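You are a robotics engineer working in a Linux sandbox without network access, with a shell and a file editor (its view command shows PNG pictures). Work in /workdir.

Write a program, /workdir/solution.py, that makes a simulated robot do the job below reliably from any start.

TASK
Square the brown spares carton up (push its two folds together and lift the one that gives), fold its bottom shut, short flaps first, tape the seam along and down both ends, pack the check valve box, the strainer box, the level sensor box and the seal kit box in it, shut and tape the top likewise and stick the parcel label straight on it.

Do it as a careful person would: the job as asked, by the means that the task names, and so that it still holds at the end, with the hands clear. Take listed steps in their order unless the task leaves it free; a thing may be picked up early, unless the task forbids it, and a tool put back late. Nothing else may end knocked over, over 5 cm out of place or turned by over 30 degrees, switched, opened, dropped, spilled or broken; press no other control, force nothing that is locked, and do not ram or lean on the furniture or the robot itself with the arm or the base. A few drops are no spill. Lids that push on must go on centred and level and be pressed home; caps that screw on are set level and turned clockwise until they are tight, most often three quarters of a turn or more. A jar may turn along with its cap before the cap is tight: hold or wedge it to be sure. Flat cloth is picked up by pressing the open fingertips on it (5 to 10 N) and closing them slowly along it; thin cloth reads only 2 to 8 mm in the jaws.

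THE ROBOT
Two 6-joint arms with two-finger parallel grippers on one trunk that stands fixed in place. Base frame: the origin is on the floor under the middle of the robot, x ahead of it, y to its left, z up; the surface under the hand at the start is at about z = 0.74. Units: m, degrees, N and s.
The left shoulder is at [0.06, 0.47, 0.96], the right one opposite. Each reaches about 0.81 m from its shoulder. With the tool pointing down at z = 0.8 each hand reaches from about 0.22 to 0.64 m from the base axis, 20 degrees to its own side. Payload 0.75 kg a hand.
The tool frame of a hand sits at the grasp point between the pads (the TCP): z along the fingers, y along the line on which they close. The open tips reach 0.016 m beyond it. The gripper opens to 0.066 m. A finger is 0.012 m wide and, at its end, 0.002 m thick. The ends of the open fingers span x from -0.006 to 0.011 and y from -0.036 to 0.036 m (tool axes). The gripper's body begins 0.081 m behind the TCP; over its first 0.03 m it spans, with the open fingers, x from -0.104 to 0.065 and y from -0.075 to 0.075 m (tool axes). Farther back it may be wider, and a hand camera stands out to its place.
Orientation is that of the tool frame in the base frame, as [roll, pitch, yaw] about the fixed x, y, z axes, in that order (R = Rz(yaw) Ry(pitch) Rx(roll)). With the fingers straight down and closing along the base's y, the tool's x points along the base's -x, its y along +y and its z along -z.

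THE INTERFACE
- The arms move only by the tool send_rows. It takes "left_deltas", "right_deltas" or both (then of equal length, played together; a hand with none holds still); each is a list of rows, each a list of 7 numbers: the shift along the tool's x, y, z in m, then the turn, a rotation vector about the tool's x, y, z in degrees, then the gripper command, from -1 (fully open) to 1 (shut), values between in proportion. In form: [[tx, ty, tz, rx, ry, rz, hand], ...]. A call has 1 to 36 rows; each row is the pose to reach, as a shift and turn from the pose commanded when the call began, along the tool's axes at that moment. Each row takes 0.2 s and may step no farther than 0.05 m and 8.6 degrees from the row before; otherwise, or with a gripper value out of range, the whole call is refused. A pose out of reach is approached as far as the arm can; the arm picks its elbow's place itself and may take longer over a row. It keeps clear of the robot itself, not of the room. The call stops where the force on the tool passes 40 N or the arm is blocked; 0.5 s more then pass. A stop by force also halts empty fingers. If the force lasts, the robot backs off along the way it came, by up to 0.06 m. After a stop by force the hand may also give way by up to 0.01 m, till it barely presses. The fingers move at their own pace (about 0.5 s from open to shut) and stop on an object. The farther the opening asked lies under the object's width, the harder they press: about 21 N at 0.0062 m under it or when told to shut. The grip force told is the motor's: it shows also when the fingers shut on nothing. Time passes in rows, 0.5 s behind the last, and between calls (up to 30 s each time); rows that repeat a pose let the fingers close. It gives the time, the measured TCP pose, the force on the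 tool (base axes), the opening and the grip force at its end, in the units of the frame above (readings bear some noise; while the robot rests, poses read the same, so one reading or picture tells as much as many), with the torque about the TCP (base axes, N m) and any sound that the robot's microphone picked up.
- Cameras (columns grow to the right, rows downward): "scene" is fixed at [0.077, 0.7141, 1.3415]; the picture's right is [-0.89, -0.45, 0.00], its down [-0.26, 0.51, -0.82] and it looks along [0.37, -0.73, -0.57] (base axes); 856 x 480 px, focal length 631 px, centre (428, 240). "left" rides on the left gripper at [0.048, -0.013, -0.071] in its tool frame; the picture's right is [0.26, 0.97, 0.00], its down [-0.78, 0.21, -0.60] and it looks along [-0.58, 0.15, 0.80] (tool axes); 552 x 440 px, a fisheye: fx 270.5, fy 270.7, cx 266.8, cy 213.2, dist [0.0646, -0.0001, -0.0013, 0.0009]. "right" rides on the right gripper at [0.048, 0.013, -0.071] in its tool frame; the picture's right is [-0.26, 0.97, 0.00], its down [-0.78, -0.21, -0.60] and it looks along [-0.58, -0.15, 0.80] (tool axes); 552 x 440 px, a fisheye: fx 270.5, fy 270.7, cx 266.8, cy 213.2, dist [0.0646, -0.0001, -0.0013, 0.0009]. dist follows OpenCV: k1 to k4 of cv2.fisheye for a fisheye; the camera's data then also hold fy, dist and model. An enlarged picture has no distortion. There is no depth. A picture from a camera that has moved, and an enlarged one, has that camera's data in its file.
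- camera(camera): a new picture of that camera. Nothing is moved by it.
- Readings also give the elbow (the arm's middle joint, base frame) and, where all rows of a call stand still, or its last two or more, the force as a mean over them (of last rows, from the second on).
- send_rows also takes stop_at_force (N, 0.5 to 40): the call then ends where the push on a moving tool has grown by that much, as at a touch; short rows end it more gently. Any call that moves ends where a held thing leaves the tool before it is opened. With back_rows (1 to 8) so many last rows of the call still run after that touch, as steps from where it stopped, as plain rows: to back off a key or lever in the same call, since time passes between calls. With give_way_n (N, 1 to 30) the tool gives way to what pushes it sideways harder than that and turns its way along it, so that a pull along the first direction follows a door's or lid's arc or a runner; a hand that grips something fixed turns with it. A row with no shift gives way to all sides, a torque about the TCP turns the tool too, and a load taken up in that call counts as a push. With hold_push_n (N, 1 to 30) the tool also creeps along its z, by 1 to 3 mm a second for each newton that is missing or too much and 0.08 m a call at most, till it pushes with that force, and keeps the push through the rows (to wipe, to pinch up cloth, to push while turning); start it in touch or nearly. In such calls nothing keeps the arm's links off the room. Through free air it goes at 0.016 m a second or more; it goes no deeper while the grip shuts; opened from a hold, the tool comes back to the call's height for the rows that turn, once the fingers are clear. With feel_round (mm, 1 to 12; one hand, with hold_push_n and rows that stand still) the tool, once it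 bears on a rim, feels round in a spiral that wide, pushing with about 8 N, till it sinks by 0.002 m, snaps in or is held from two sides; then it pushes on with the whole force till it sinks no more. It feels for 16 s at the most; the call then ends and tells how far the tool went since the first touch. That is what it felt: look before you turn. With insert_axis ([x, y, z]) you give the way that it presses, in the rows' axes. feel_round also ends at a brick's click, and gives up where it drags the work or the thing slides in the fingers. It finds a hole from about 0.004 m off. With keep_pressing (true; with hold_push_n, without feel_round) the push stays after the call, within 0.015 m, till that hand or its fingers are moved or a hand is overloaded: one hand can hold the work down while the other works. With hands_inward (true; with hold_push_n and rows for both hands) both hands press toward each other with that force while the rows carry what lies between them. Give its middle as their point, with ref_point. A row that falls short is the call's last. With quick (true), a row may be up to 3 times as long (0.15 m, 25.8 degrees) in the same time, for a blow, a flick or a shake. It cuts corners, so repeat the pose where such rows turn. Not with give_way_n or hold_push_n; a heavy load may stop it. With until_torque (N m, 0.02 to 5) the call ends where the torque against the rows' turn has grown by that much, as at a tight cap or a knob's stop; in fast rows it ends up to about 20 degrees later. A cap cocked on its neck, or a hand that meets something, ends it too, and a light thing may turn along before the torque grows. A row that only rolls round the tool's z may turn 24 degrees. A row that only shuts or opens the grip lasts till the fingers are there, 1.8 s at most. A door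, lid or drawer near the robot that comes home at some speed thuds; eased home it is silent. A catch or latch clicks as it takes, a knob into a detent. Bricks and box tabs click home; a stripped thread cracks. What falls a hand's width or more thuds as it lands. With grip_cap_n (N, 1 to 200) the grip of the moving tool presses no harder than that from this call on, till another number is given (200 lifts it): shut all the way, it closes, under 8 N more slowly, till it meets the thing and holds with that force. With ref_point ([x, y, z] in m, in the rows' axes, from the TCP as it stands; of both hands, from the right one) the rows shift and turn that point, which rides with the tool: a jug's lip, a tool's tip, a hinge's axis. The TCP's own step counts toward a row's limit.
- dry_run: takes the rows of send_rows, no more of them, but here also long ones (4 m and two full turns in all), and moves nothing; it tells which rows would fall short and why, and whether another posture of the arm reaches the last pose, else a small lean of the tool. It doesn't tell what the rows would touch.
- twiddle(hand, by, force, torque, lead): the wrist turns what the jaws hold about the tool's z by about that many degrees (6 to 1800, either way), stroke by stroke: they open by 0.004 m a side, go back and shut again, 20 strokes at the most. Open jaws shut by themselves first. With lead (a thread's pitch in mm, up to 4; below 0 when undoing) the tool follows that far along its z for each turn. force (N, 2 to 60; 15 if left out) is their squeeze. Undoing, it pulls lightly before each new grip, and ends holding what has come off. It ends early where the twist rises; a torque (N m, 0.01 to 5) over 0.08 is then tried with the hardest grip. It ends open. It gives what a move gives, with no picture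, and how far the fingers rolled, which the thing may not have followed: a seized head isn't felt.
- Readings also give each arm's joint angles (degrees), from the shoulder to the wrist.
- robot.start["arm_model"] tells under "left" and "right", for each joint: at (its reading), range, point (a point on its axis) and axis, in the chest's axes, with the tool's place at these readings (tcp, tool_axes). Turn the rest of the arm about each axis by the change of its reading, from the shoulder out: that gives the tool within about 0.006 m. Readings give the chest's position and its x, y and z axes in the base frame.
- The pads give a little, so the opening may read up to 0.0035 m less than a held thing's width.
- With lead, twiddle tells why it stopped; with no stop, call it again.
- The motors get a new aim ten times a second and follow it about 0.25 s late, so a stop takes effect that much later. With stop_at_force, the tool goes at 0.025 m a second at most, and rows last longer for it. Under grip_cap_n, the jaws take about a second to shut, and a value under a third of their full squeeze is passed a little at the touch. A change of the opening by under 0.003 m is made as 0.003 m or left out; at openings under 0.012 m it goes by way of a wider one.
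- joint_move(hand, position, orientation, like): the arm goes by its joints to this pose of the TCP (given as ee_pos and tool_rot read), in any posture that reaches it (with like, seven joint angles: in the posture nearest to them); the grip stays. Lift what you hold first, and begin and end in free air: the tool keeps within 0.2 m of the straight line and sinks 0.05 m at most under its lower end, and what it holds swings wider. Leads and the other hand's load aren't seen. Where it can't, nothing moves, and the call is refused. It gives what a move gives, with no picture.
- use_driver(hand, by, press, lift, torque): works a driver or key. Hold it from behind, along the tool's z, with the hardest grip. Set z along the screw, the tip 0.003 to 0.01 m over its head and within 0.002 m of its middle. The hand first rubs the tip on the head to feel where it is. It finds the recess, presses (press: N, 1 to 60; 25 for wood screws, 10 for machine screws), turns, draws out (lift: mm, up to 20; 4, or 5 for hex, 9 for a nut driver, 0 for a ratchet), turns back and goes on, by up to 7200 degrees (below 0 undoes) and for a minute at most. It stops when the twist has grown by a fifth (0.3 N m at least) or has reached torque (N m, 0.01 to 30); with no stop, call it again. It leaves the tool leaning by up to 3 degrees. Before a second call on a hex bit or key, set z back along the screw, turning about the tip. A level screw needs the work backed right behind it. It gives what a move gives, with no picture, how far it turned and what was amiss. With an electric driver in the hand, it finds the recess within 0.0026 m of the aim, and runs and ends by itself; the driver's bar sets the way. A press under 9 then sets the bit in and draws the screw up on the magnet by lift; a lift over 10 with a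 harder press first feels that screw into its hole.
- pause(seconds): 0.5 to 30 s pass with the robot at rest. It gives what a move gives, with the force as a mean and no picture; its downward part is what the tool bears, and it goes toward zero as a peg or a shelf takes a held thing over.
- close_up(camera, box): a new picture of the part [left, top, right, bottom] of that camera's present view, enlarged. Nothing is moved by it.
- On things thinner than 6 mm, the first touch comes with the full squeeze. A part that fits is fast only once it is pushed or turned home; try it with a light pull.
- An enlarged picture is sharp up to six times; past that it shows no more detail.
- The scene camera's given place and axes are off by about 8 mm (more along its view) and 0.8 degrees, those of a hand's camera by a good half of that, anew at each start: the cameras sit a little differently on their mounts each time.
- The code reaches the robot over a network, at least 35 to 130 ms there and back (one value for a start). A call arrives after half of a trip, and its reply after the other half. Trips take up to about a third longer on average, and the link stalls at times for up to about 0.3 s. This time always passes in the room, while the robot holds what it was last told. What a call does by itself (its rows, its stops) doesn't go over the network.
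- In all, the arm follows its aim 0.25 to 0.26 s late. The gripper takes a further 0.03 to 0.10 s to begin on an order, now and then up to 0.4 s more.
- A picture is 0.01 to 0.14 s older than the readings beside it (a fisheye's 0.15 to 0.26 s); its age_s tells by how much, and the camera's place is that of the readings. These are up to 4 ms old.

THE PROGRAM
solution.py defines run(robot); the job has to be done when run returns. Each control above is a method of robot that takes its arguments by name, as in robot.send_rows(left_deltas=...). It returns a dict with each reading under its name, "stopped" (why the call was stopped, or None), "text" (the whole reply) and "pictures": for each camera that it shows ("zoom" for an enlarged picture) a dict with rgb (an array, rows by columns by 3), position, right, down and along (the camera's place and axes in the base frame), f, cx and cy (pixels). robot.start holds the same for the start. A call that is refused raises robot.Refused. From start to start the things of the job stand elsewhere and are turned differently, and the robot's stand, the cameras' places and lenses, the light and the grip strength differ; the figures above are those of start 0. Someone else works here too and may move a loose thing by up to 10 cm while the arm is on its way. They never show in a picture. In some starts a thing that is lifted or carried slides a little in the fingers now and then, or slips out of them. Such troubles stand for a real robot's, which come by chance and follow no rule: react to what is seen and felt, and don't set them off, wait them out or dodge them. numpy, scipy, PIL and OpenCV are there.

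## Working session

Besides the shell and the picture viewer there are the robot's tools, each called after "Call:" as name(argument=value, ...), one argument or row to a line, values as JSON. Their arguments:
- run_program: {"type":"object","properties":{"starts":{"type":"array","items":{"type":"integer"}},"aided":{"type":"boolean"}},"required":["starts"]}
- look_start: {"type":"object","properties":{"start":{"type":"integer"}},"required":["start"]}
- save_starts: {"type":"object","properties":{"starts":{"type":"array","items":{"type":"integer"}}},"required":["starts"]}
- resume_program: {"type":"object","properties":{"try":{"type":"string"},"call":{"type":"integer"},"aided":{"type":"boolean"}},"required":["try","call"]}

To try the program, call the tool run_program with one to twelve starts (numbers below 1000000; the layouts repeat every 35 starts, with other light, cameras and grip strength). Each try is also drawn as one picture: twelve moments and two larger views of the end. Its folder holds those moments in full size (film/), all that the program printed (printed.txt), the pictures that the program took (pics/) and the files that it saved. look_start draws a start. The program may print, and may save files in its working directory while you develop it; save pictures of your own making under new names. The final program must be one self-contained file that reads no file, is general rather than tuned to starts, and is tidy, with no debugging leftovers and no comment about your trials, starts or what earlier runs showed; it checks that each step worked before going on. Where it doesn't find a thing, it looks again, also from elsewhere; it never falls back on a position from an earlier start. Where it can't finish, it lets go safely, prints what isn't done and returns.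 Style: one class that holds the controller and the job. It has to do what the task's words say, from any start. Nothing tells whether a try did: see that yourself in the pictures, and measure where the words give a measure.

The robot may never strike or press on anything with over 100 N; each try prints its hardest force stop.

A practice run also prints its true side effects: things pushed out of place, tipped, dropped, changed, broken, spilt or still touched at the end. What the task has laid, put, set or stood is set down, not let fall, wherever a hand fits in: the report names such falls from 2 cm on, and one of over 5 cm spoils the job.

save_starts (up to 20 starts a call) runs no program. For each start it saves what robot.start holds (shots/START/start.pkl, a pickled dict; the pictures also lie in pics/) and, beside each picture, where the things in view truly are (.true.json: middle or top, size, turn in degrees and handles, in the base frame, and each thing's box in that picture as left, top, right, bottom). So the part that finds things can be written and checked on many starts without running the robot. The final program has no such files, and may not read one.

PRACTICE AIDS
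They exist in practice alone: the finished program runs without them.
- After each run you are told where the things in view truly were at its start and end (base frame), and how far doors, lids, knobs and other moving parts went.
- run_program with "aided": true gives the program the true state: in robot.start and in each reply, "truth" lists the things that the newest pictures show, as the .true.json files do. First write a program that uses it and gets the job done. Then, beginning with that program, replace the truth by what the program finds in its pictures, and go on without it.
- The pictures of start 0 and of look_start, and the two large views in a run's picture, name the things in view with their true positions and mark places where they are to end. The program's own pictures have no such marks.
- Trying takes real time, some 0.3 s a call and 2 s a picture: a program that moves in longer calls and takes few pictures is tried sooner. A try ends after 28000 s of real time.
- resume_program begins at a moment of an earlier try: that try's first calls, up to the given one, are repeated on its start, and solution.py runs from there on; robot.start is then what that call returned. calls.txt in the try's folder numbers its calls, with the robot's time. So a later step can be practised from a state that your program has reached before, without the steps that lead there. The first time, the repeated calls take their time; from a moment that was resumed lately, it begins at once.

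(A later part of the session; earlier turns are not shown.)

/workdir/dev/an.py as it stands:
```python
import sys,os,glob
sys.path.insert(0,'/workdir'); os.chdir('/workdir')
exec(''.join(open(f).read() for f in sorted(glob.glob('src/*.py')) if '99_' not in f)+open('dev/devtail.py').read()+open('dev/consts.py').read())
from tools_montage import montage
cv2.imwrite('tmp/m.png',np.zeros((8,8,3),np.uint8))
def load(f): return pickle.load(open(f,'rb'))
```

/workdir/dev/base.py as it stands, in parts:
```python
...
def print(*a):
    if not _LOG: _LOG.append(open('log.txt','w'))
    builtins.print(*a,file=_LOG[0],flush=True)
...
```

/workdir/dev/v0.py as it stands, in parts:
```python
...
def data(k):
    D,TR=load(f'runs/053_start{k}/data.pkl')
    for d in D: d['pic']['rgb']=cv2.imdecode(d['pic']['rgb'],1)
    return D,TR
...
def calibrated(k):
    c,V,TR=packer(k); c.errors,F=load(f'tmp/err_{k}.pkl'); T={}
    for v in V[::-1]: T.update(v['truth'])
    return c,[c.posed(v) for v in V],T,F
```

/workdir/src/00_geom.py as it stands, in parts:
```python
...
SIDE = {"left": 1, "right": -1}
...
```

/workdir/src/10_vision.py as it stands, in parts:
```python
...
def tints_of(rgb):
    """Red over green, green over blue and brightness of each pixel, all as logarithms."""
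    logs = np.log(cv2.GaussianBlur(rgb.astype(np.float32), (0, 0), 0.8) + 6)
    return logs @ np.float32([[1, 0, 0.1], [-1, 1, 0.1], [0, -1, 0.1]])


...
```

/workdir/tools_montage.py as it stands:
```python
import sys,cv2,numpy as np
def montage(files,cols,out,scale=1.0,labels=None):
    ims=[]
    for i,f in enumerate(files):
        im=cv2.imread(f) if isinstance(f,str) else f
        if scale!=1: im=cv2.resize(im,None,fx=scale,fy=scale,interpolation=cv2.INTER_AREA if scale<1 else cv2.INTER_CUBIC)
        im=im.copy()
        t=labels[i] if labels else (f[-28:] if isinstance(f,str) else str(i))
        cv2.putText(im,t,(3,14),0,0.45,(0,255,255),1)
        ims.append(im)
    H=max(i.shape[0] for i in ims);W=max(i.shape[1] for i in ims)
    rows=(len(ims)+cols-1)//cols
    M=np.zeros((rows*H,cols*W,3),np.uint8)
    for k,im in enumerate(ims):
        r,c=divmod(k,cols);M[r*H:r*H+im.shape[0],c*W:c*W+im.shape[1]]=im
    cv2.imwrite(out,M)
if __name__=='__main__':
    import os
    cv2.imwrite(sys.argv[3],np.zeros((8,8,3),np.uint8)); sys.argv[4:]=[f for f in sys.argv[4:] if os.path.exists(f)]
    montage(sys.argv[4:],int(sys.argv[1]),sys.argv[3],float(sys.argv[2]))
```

View /workdir/tmp/m.png

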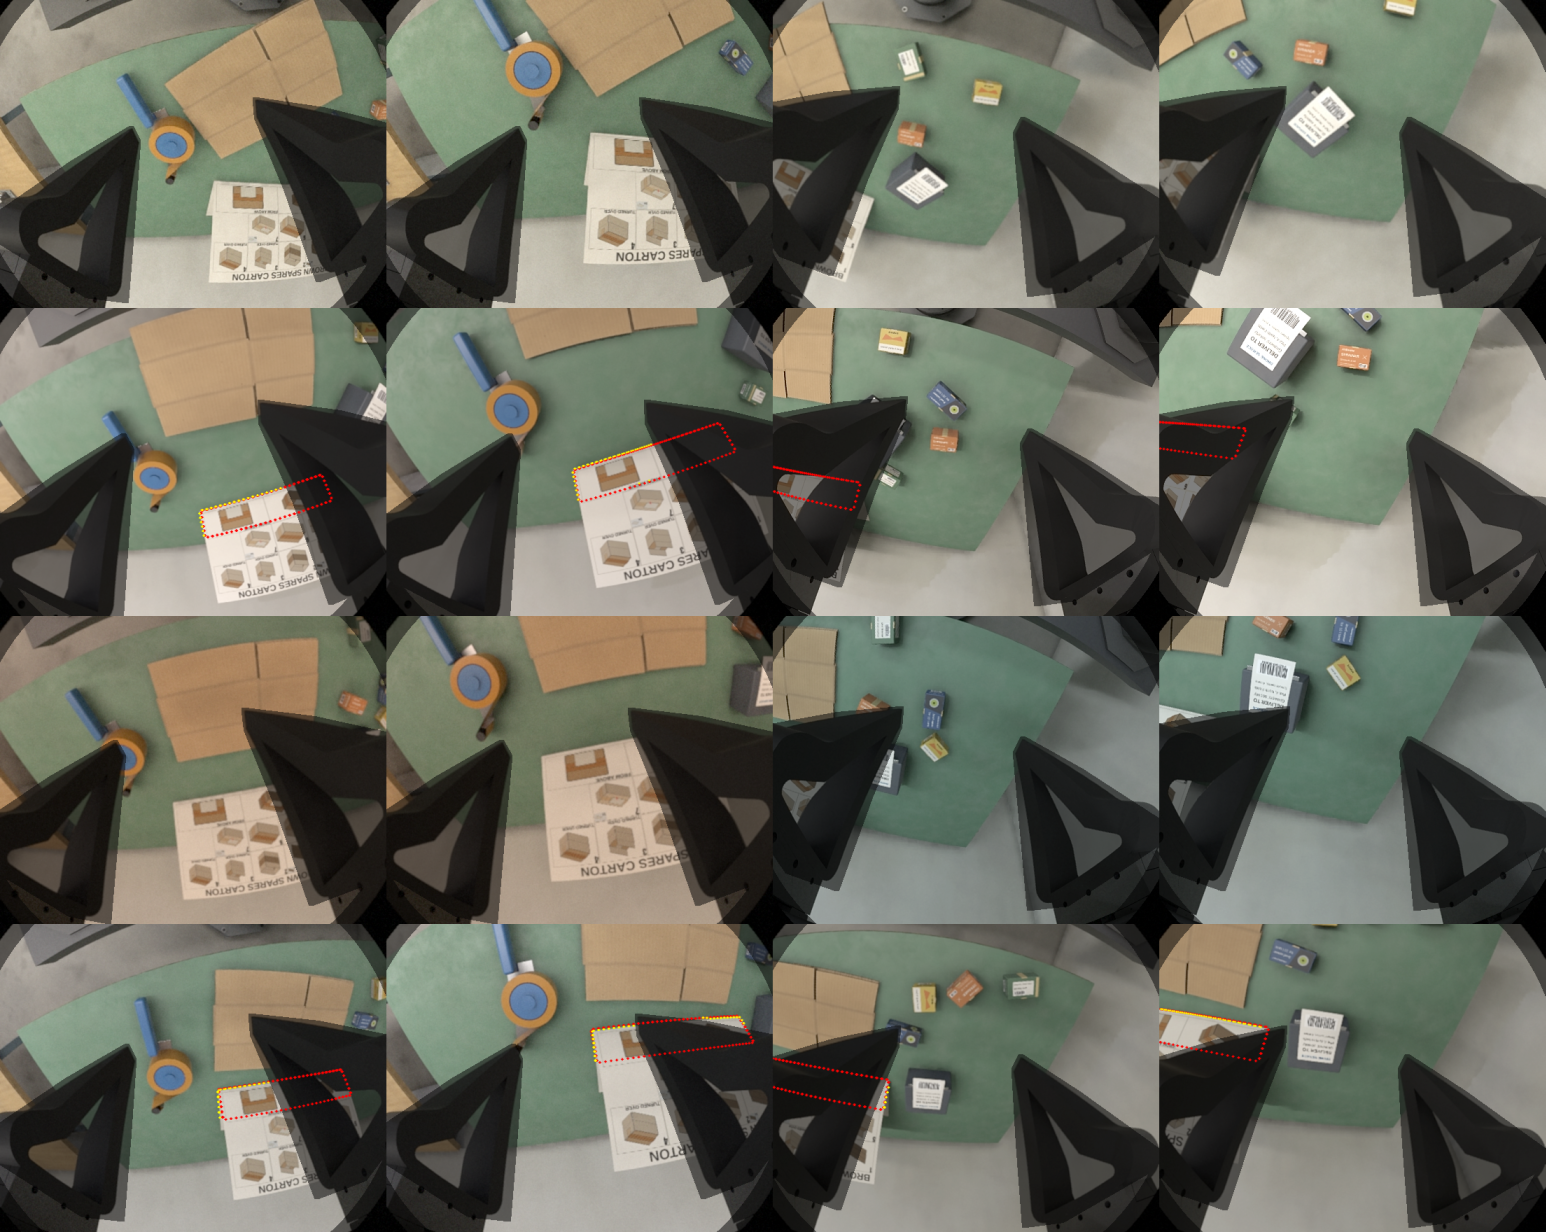

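```bash
cd /workdir && export OMP_NUM_THREADS=1 && cat dev/t3.py; python3 - <<'E'
import pickle,numpy as np
for k in [0,2,4,8,11,18,19,21,27,31,33,34]:
    D,TR=pickle.load(open(f'runs/053_start{k}/data.pkl','rb')); last={}; o=[]
    for i,d in enumerate(D):
        for t in d['truth']:
            if 'centre' not in t or ('carton' in t['name'] and t['name'] not in('brown spares carton','carton leaflet')): continue
            n=t['name']; c=np.array(t['centre'])
            if n in last and np.linalg.norm(c-last[n])>.004: o.append((n,i,d['tag'],(1000*(c-last[n])).round().tolist()))
            last[n]=c
    print(k,len(D),o[:5])
E
ls runs/053_start0; cat runs/053_start0/printed.txt | head -20
```

```text
exec(open('/workdir/dev/v0.py').read())
S=load('tmp/S.pkl')
def solve(f,n):
    x=np.zeros(n)
    for scale in(8,2,1):
        r=f(x); J=np.column_stack([f(x+1e-3*e)-r for e in np.eye(n)])/1e-3
        for _ in range(4):
            w=J.T/(1+(r/scale)**2)/9; x=x-np.linalg.solve(w@J+np.eye(n),w@r+x); r=f(x)
    return x,r
def trial(var,show=0):
    R=[];X=[]
    for k,(W,mount,x0,t) in S.items():
        def f(x):
            F=on_table(*x0+x[-3:]*(.05,.05,10)); o=[]
            for v in W:
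                h=v['hand']; y=x[:-3].reshape(2,-1)[int(h=='right')]; e=ERRORS+y[:18]*LEEWAY; z=y[18:]; q=v['q']; dq=e[:6]+e[6:12]*v['torques']; B=np.eye(4)
                if 'lash' in var: dq=dq+z[:6]*.5*np.tanh(v['torques']/.05)
                if 'hyst' in var: dq=dq+z[:6]*.3*v['dir']
                if 'gain' in var: dq=dq+z[:6]*.01*(q-vec(50,20,90,0,0,0))
                if 'sin' in var: dq=dq+z[:6]*.7*sin(q)+z[6:12]*.7*cos(q)
                if 'base' in var: B=pose(SHOULDER[h])@nudge(z[-6:]*(3,3,3,.5,.5,.01))@pose(-SHOULDER[h])
                m=mount[h]@nudge(e[12:]); T=B@forward(h,q+dq)@m
                if 'told' in var: T=B@forward(h,q+dq)@inv(forward(h,q))@v['told']@nudge(e[12:])
                o.append(((project({**v,'pose':m},v['f'][0])-v['f'][1])*v['f'][2]).sum(1)/2)
                o.append(((project({**v,'pose':T},carry(F,v['P']))-v['m'][2])*v['m'][3]).sum(1))
            return np.concatenate(o)
        extra=12*('sin' in var) or 6*any(a in var for a in('lash','hyst','gain')); extra+=6*('base' in var)
        x,r=solve(f,2*(18+extra)+3); p=x0+x[-3:]*(.05,.05,10); X.append(x[:-3].reshape(2,-1))
        R.append([np.median(abs(r)),np.log1p(r**2).sum(),*(1000*(p[:2]-t['centre'][:2])),wrap(p[2]-t['yaw']-180)])
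    R=np.array(R); X=np.array(X); print(var,'mean',R.mean(0).round(2),'sd',R.std(0)[2:].round(2),flush=True)
    if show:
        for i in(0,1): print('   ',X[:,i].mean(0).round(1),'\n   ',X[:,i].std(0).round(1))
for var in sys.argv[1:]: trial(var,'!' in var)
0 27 []
2 26 [('brown spares carton', 14, 'cal', [0.0, 0.0, 4.0]), ('brown spares carton', 15, 'cal', [0.0, 6.0, -4.0])]
4 27 []
8 26 []
11 26 []
18 26 []
19 27 []
21 27 []
27 27 [('brown spares carton', 16, 'cal', [8.0, -1.0, 4.0]), ('blue tape gun', 17, 'cal', [-8.0, -18.0, 0.0]), ('brown spares carton', 21, 'check valve', [10.0, -4.0, -4.0])]
31 27 [('brown spares carton', 13, 'cal', [3.0, 87.0, 0.0]), ('strainer box', 13, 'cal', [1.0, 4.0, 0.0]), ('brown spares carton', 14, 'cal', [-93.0, 2.0, 0.0]), ('check valve box', 14, 'cal', [-24.0, 12.0, 0.0]), ('strainer box', 14, 'cal', [-1.0, 7.0, 0.0])]
33 26 []
34 27 []
calls.txt
data.pkl
film
film.png
log.txt
pics
printed.txt
solution.py
```

```bash
cd /workdir && ls runs/053_start0/pics | head -8; ls runs/053_start0/pics | wc -l; head -c 600 runs/053_start0/pics/$(ls runs/053_start0/pics | grep json | tail -1); echo; head -5 runs/053_start0/calls.txt | cut -c1-200; du -sh runs; df -h /workdir | tail -1; ls runs | tail -22 | tr '\n' ' '; ls runs/050_start14/*.jpg | tail -5; python3 - <<'E'
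import pickle
D,TR=pickle.load(open('/workdir/runs/053_start0/data.pkl','rb'))
for n,t in TR.items(): print(n,{k:v for k,v in t.items() if k not in('name','box')})
E
```

```text
000_left.json
000_left.png
000_right.json
000_right.png
000_scene.json
000_scene.png
003_right.json
003_right.png
60
{"position": [0.3569, 0.086, 0.881], "right": [0.1306, 0.4016, 0.9064], "down": [0.0468, -0.9158, 0.399], "along": [0.9904, -0.0098, -0.1383], "f": 270.5, "cx": 266.8, "cy": 213.2, "fy": 270.7, "dist": [0.0646, -0.0001, -0.0013, 0.0009], "model": "fisheye", "age_s": 0.205}
1 0.8 s joint_move
2 3.3 s send_rows
3 3.4 s camera
4 5.5 s send_rows
5 5.6 s camera
1.2G	runs
/dev/vda        252G  3.0G   79G   4% /
043_start14 044_start14 045_start14 046_start14 047_start14 048_start14 049_start14 050_start14 051_start14 052_start14 053_start0 053_start11 053_start18 053_start19 053_start2 053_start21 053_start27 053_start31 053_start33 053_start34 053_start4 053_start8 runs/050_start14/s0442_dab1.jpg
runs/050_start14/s0444_dab2.jpg
runs/050_start14/s0446_stick_42.jpg
runs/050_start14/s0450_k.jpg
runs/050_start14/s0452_end.jpg
brown spares carton {'centre': [0.31, -0.121, 0.742], 'size': [0.22, 0.096, 0.004], 'yaw': -75.0, 'tilt': 0, 'foot_top_z': [0.74, 0.743]}
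check valve box {'centre': [0.313, 0.17, 0.757], 'size': [0.07, 0.045, 0.035], 'yaw': 12.0, 'tilt': 0, 'foot_top_z': [0.74, 0.775]}
brown spares carton inside {'top': [0.269, -0.132, 0.818], 'size': [0.208, 0.138], 'yaw': -75.0}
strainer box {'centre': [0.3, 0.299, 0.76], 'size': [0.06, 0.04, 0.04], 'yaw': 171.0, 'tilt': 0, 'foot_top_z': [0.74, 0.78]}
level sensor box {'centre': [0.412, 0.125, 0.755], 'size': [0.08, 0.04, 0.03], 'yaw': 141.0, 'tilt': 0, 'foot_top_z': [0.74, 0.77]}
seal kit box {'centre': [0.465, -0.036, 0.754], 'size': [0.055, 0.045, 0.028], 'yaw': 97.0, 'tilt': 0, 'foot_top_z': [0.74, 0.768]}
parcel label {'centre': [0.538, 0.152, 0.815], 'size': [0.076, 0.114, 0.0], 'yaw': -55.0, 'tilt': 0, 'foot_top_z': [0.814, 0.816]}
brown spares carton front top flap {'centre': [0.393, -0.098, 0.742], 'handles': [[0.422, -0.09, 0.742]], 'moves': 'turns', 'axis': [0.26, -0.96, 0.0], 'pivot': [0.356, -0.108, 0.742], 'now': 0.0, 'shut_open': [90.0, 0.0]}
brown spares carton back top flap {'centre': [0.433, -0.243, 0.751], 'handles': [[0.461, -0.235, 0.751]], 'moves': 'turns', 'axis': [-0.26, 0.96, 0.0], 'pivot': [0.396, -0.253, 0.751], 'now': 0.0, 'shut_open': [90.0, 0.0]}
brown spares carton left top flap {'centre': [0.38, -0.066, 0.748], 'handles': [[0.409, -0.058, 0.748]], 'moves': 'turns', 'axis': [-0.26, 0.96, -0.03], 'pivot': [0.343, -0.076, 0.748], 'now': 0.0, 'shut_open': [90.0, 0.0]}
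brown spares carton back wall {'centre': [0.349, -0.266, 0.751], 'moves': 'turns', 'axis': [-0.96, -0.26, 0.0], 'pivot': [0.378, -0.372, 0.749], 'now': 178.0, 'shut_open': [90.0, 0.0]}
brown spares carton left wall {'centre': [0.301, -0.087, 0.748], 'moves': 'turns', 'axis': [-0.96, -0.26, 0.0], 'pivot': [0.32, -0.16, 0.749], 'now': 2.0, 'shut_open': [90.0, 0.0]}
brown spares carton front bottom flap {'centre': [0.227, -0.144, 0.742], 'handles': [[0.188, -0.117, 0.742]], 'moves': 'turns', 'axis': [-0.26, 0.96, 0.0], 'pivot': [0.263, -0.134, 0.742], 'now': 0.0, 'shut_open': [90.0, 0.0]}
brown spares carton back bottom flap {'centre': [0.266, -0.289, 0.751], 'handles': [[0.247, -0.331, 0.751]], 'moves': 'turns', 'axis': [0.26, -0.96, 0.0], 'pivot': [0.303, -0.278, 0.751], 'now': 0.0, 'shut_open': [90.0, 0.0]}
brown spares carton left bottom flap {'centre': [0.221, -0.109, 0.748], 'handles': [[0.199, -0.14, 0.749]], 'moves': 'turns', 'axis': [0.26, -0.96, 0.03], 'pivot': [0.258, -0.099, 0.748], 'now': 0.0, 'shut_open': [90.0, 0.0]}
label feeder {'centre': [0.56, 0.167, 0.777], 'size': [0.12, 0.118, 0.075], 'yaw': -55.0, 'tilt': 0, 'foot_top_z': [0.74, 0.815]}
blue tape gun {'centre': [0.444, -0.491, 0.769], 'size': [0.307, 0.125, 0.058], 'yaw': 32.0, 'tilt': 0, 'foot_top_z': [0.74, 0.798], 'handles': [[0.374, -0.555, 0.769]]}
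carton leaflet {'centre': [0.731, -0.167, 0.873], 'size': [0.42, 0.193, 0.265], 'yaw': -93.0, 'tilt': 0, 'foot_top_z': [0.74, 1.005]}
brown spares carton right bottom flap {'centre': [0.279, -0.321, 0.744], 'handles': [[0.244, -0.306, 0.744]], 'moves': 'turns', 'axis': [-0.26, 0.96, -0.03], 'pivot': [0.316, -0.311, 0.744], 'now': -0.0, 'shut_open': [90.0, 0.0]}
brown spares carton right top flap {'centre': [0.438, -0.278, 0.744], 'handles': [[0.467, -0.27, 0.744]], 'moves': 'turns', 'axis': [0.26, -0.96, 0.03], 'pivot': [0.401, -0.288, 0.744], 'now': -0.0, 'shut_open': [90.0, 0.0]}
brown spares carton right wall {'centre': [0.359, -0.3, 0.744], 'moves': 'turns', 'axis': [-0.96, -0.26, 0.0], 'pivot': [0.339, -0.227, 0.743], 'now': 2.0, 'shut_open': [90.0, 0.0]}
```

```bash
cd /workdir && python3 tools_montage.py 3 0.9 tmp/m.png runs/050_start14/s0452_end.jpg runs/050_start14/s0450_k.jpg $(ls runs/04*_start14/*wall*.jpg runs/05*_start14/*wall*.jpg 2>/dev/null | tail -2) $(ls runs/047_start14/*_in.jpg | tail -1) $(ls runs/047_start14/*_hang.jpg | tail -1)
```

```text
(no output)
```

View /workdir/tmp/m.png

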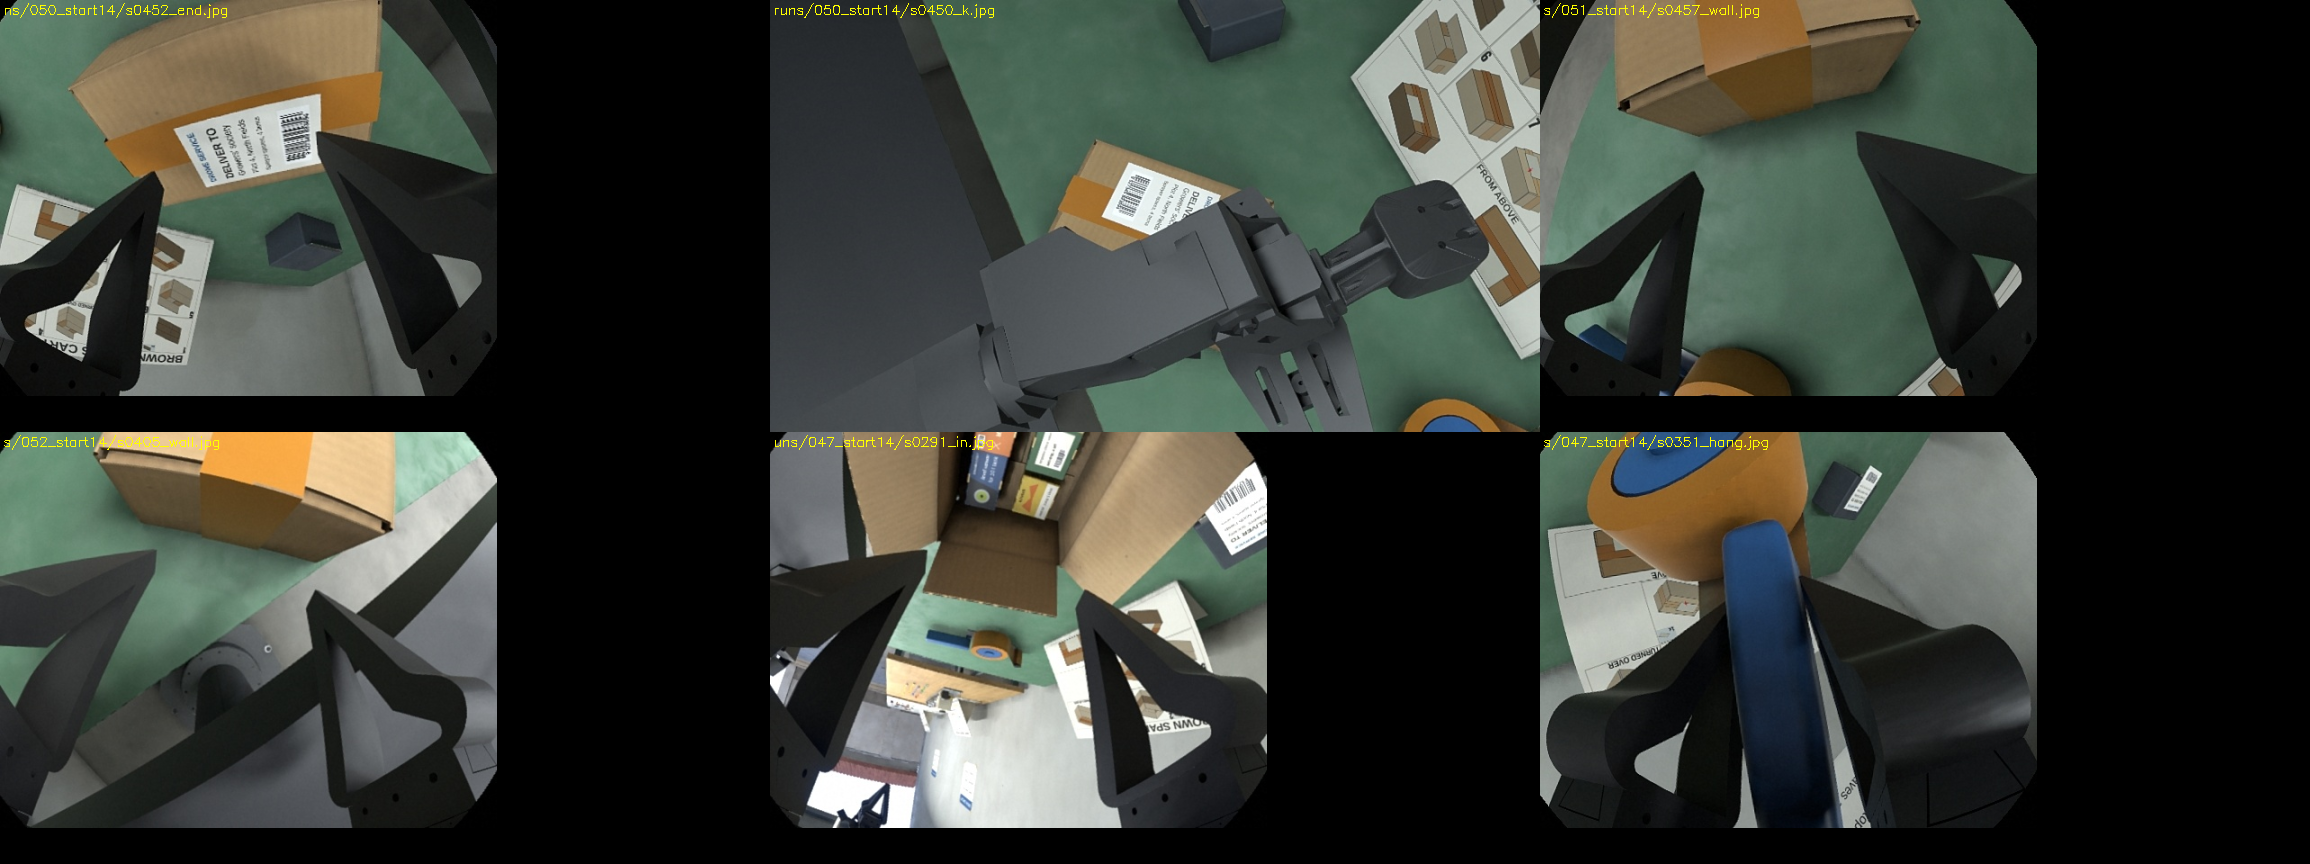

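```bash
cd /workdir && export OMP_NUM_THREADS=1 && cat > tmp/q.py <<'E'
exec(open('/workdir/dev/v0.py').read())
for k in (0,11,21,34):
    c,V,T,F=calibrated(k)
    for h in SIDE:
        R=[]
        for v in V:
            if v['hand']!=h: continue
            t=v['tints']; g=(np.abs(t[...,:2])<.1).all(2); R.append([*np.median(t[g],0),g.mean()])
        R=np.array(R); print(k,h,R.min(0).round(2),R.max(0).round(2))
for f in ['runs/050_start14/s0452_end.jpg']+glob.glob('runs/047_start14/*_in.jpg')+glob.glob('runs/047_start14/*_hang.jpg')+glob.glob('runs/05*_start14/*wall*.jpg')+glob.glob('runs/050_start14/pics/000_[lr]*.png'):
    t=tints_of(cv2.imread(f)[...,::-1]); g=(t[...,0]<.05)&(t[...,1]-t[...,0]>.25); print(f,np.median(t[g],0).round(2),g.mean().round(2))
E
timeout 100 python3 tmp/q.py
```

```text
0 left [-0.01 -0.03 -0.05  0.05] [0.05 0.   0.06 0.45]
0 right [-0.02 -0.   -0.04  0.07] [0.   0.02 0.   0.33]
11 left [-0.   -0.05 -0.02  0.06] [0.06 0.01 0.08 0.33]
11 right [-0.01 -0.   -0.04  0.04] [0.01 0.01 0.01 0.5 ]
21 left [-0.02 -0.03 -0.06  0.12] [0.05 0.01 0.06 0.48]
21 right [-0.02 -0.   -0.07  0.09] [0.01 0.01 0.   0.4 ]
34 left [-0.01 -0.02 -0.01  0.09] [0.04 0.01 0.09 0.4 ]
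34 right [-0.01 -0.01 -0.06  0.1 ] [0.02 0.01 0.01 0.37]
runs/050_start14/s0452_end.jpg [-0.3   0.19  1.36] 0.24
runs/047_start14/s0291_in.jpg [-0.27  0.18  1.43] 0.1
runs/047_start14/s0351_hang.jpg [-0.29  0.18  1.32] 0.12
runs/052_start14/s0405_wall.jpg [-0.25  0.16  1.43] 0.24
runs/051_start14/s0457_wall.jpg [-0.28  0.17  1.35] 0.5
runs/051_start14/s0455_wall.jpg [-0.26  0.16  1.42] 0.24
```

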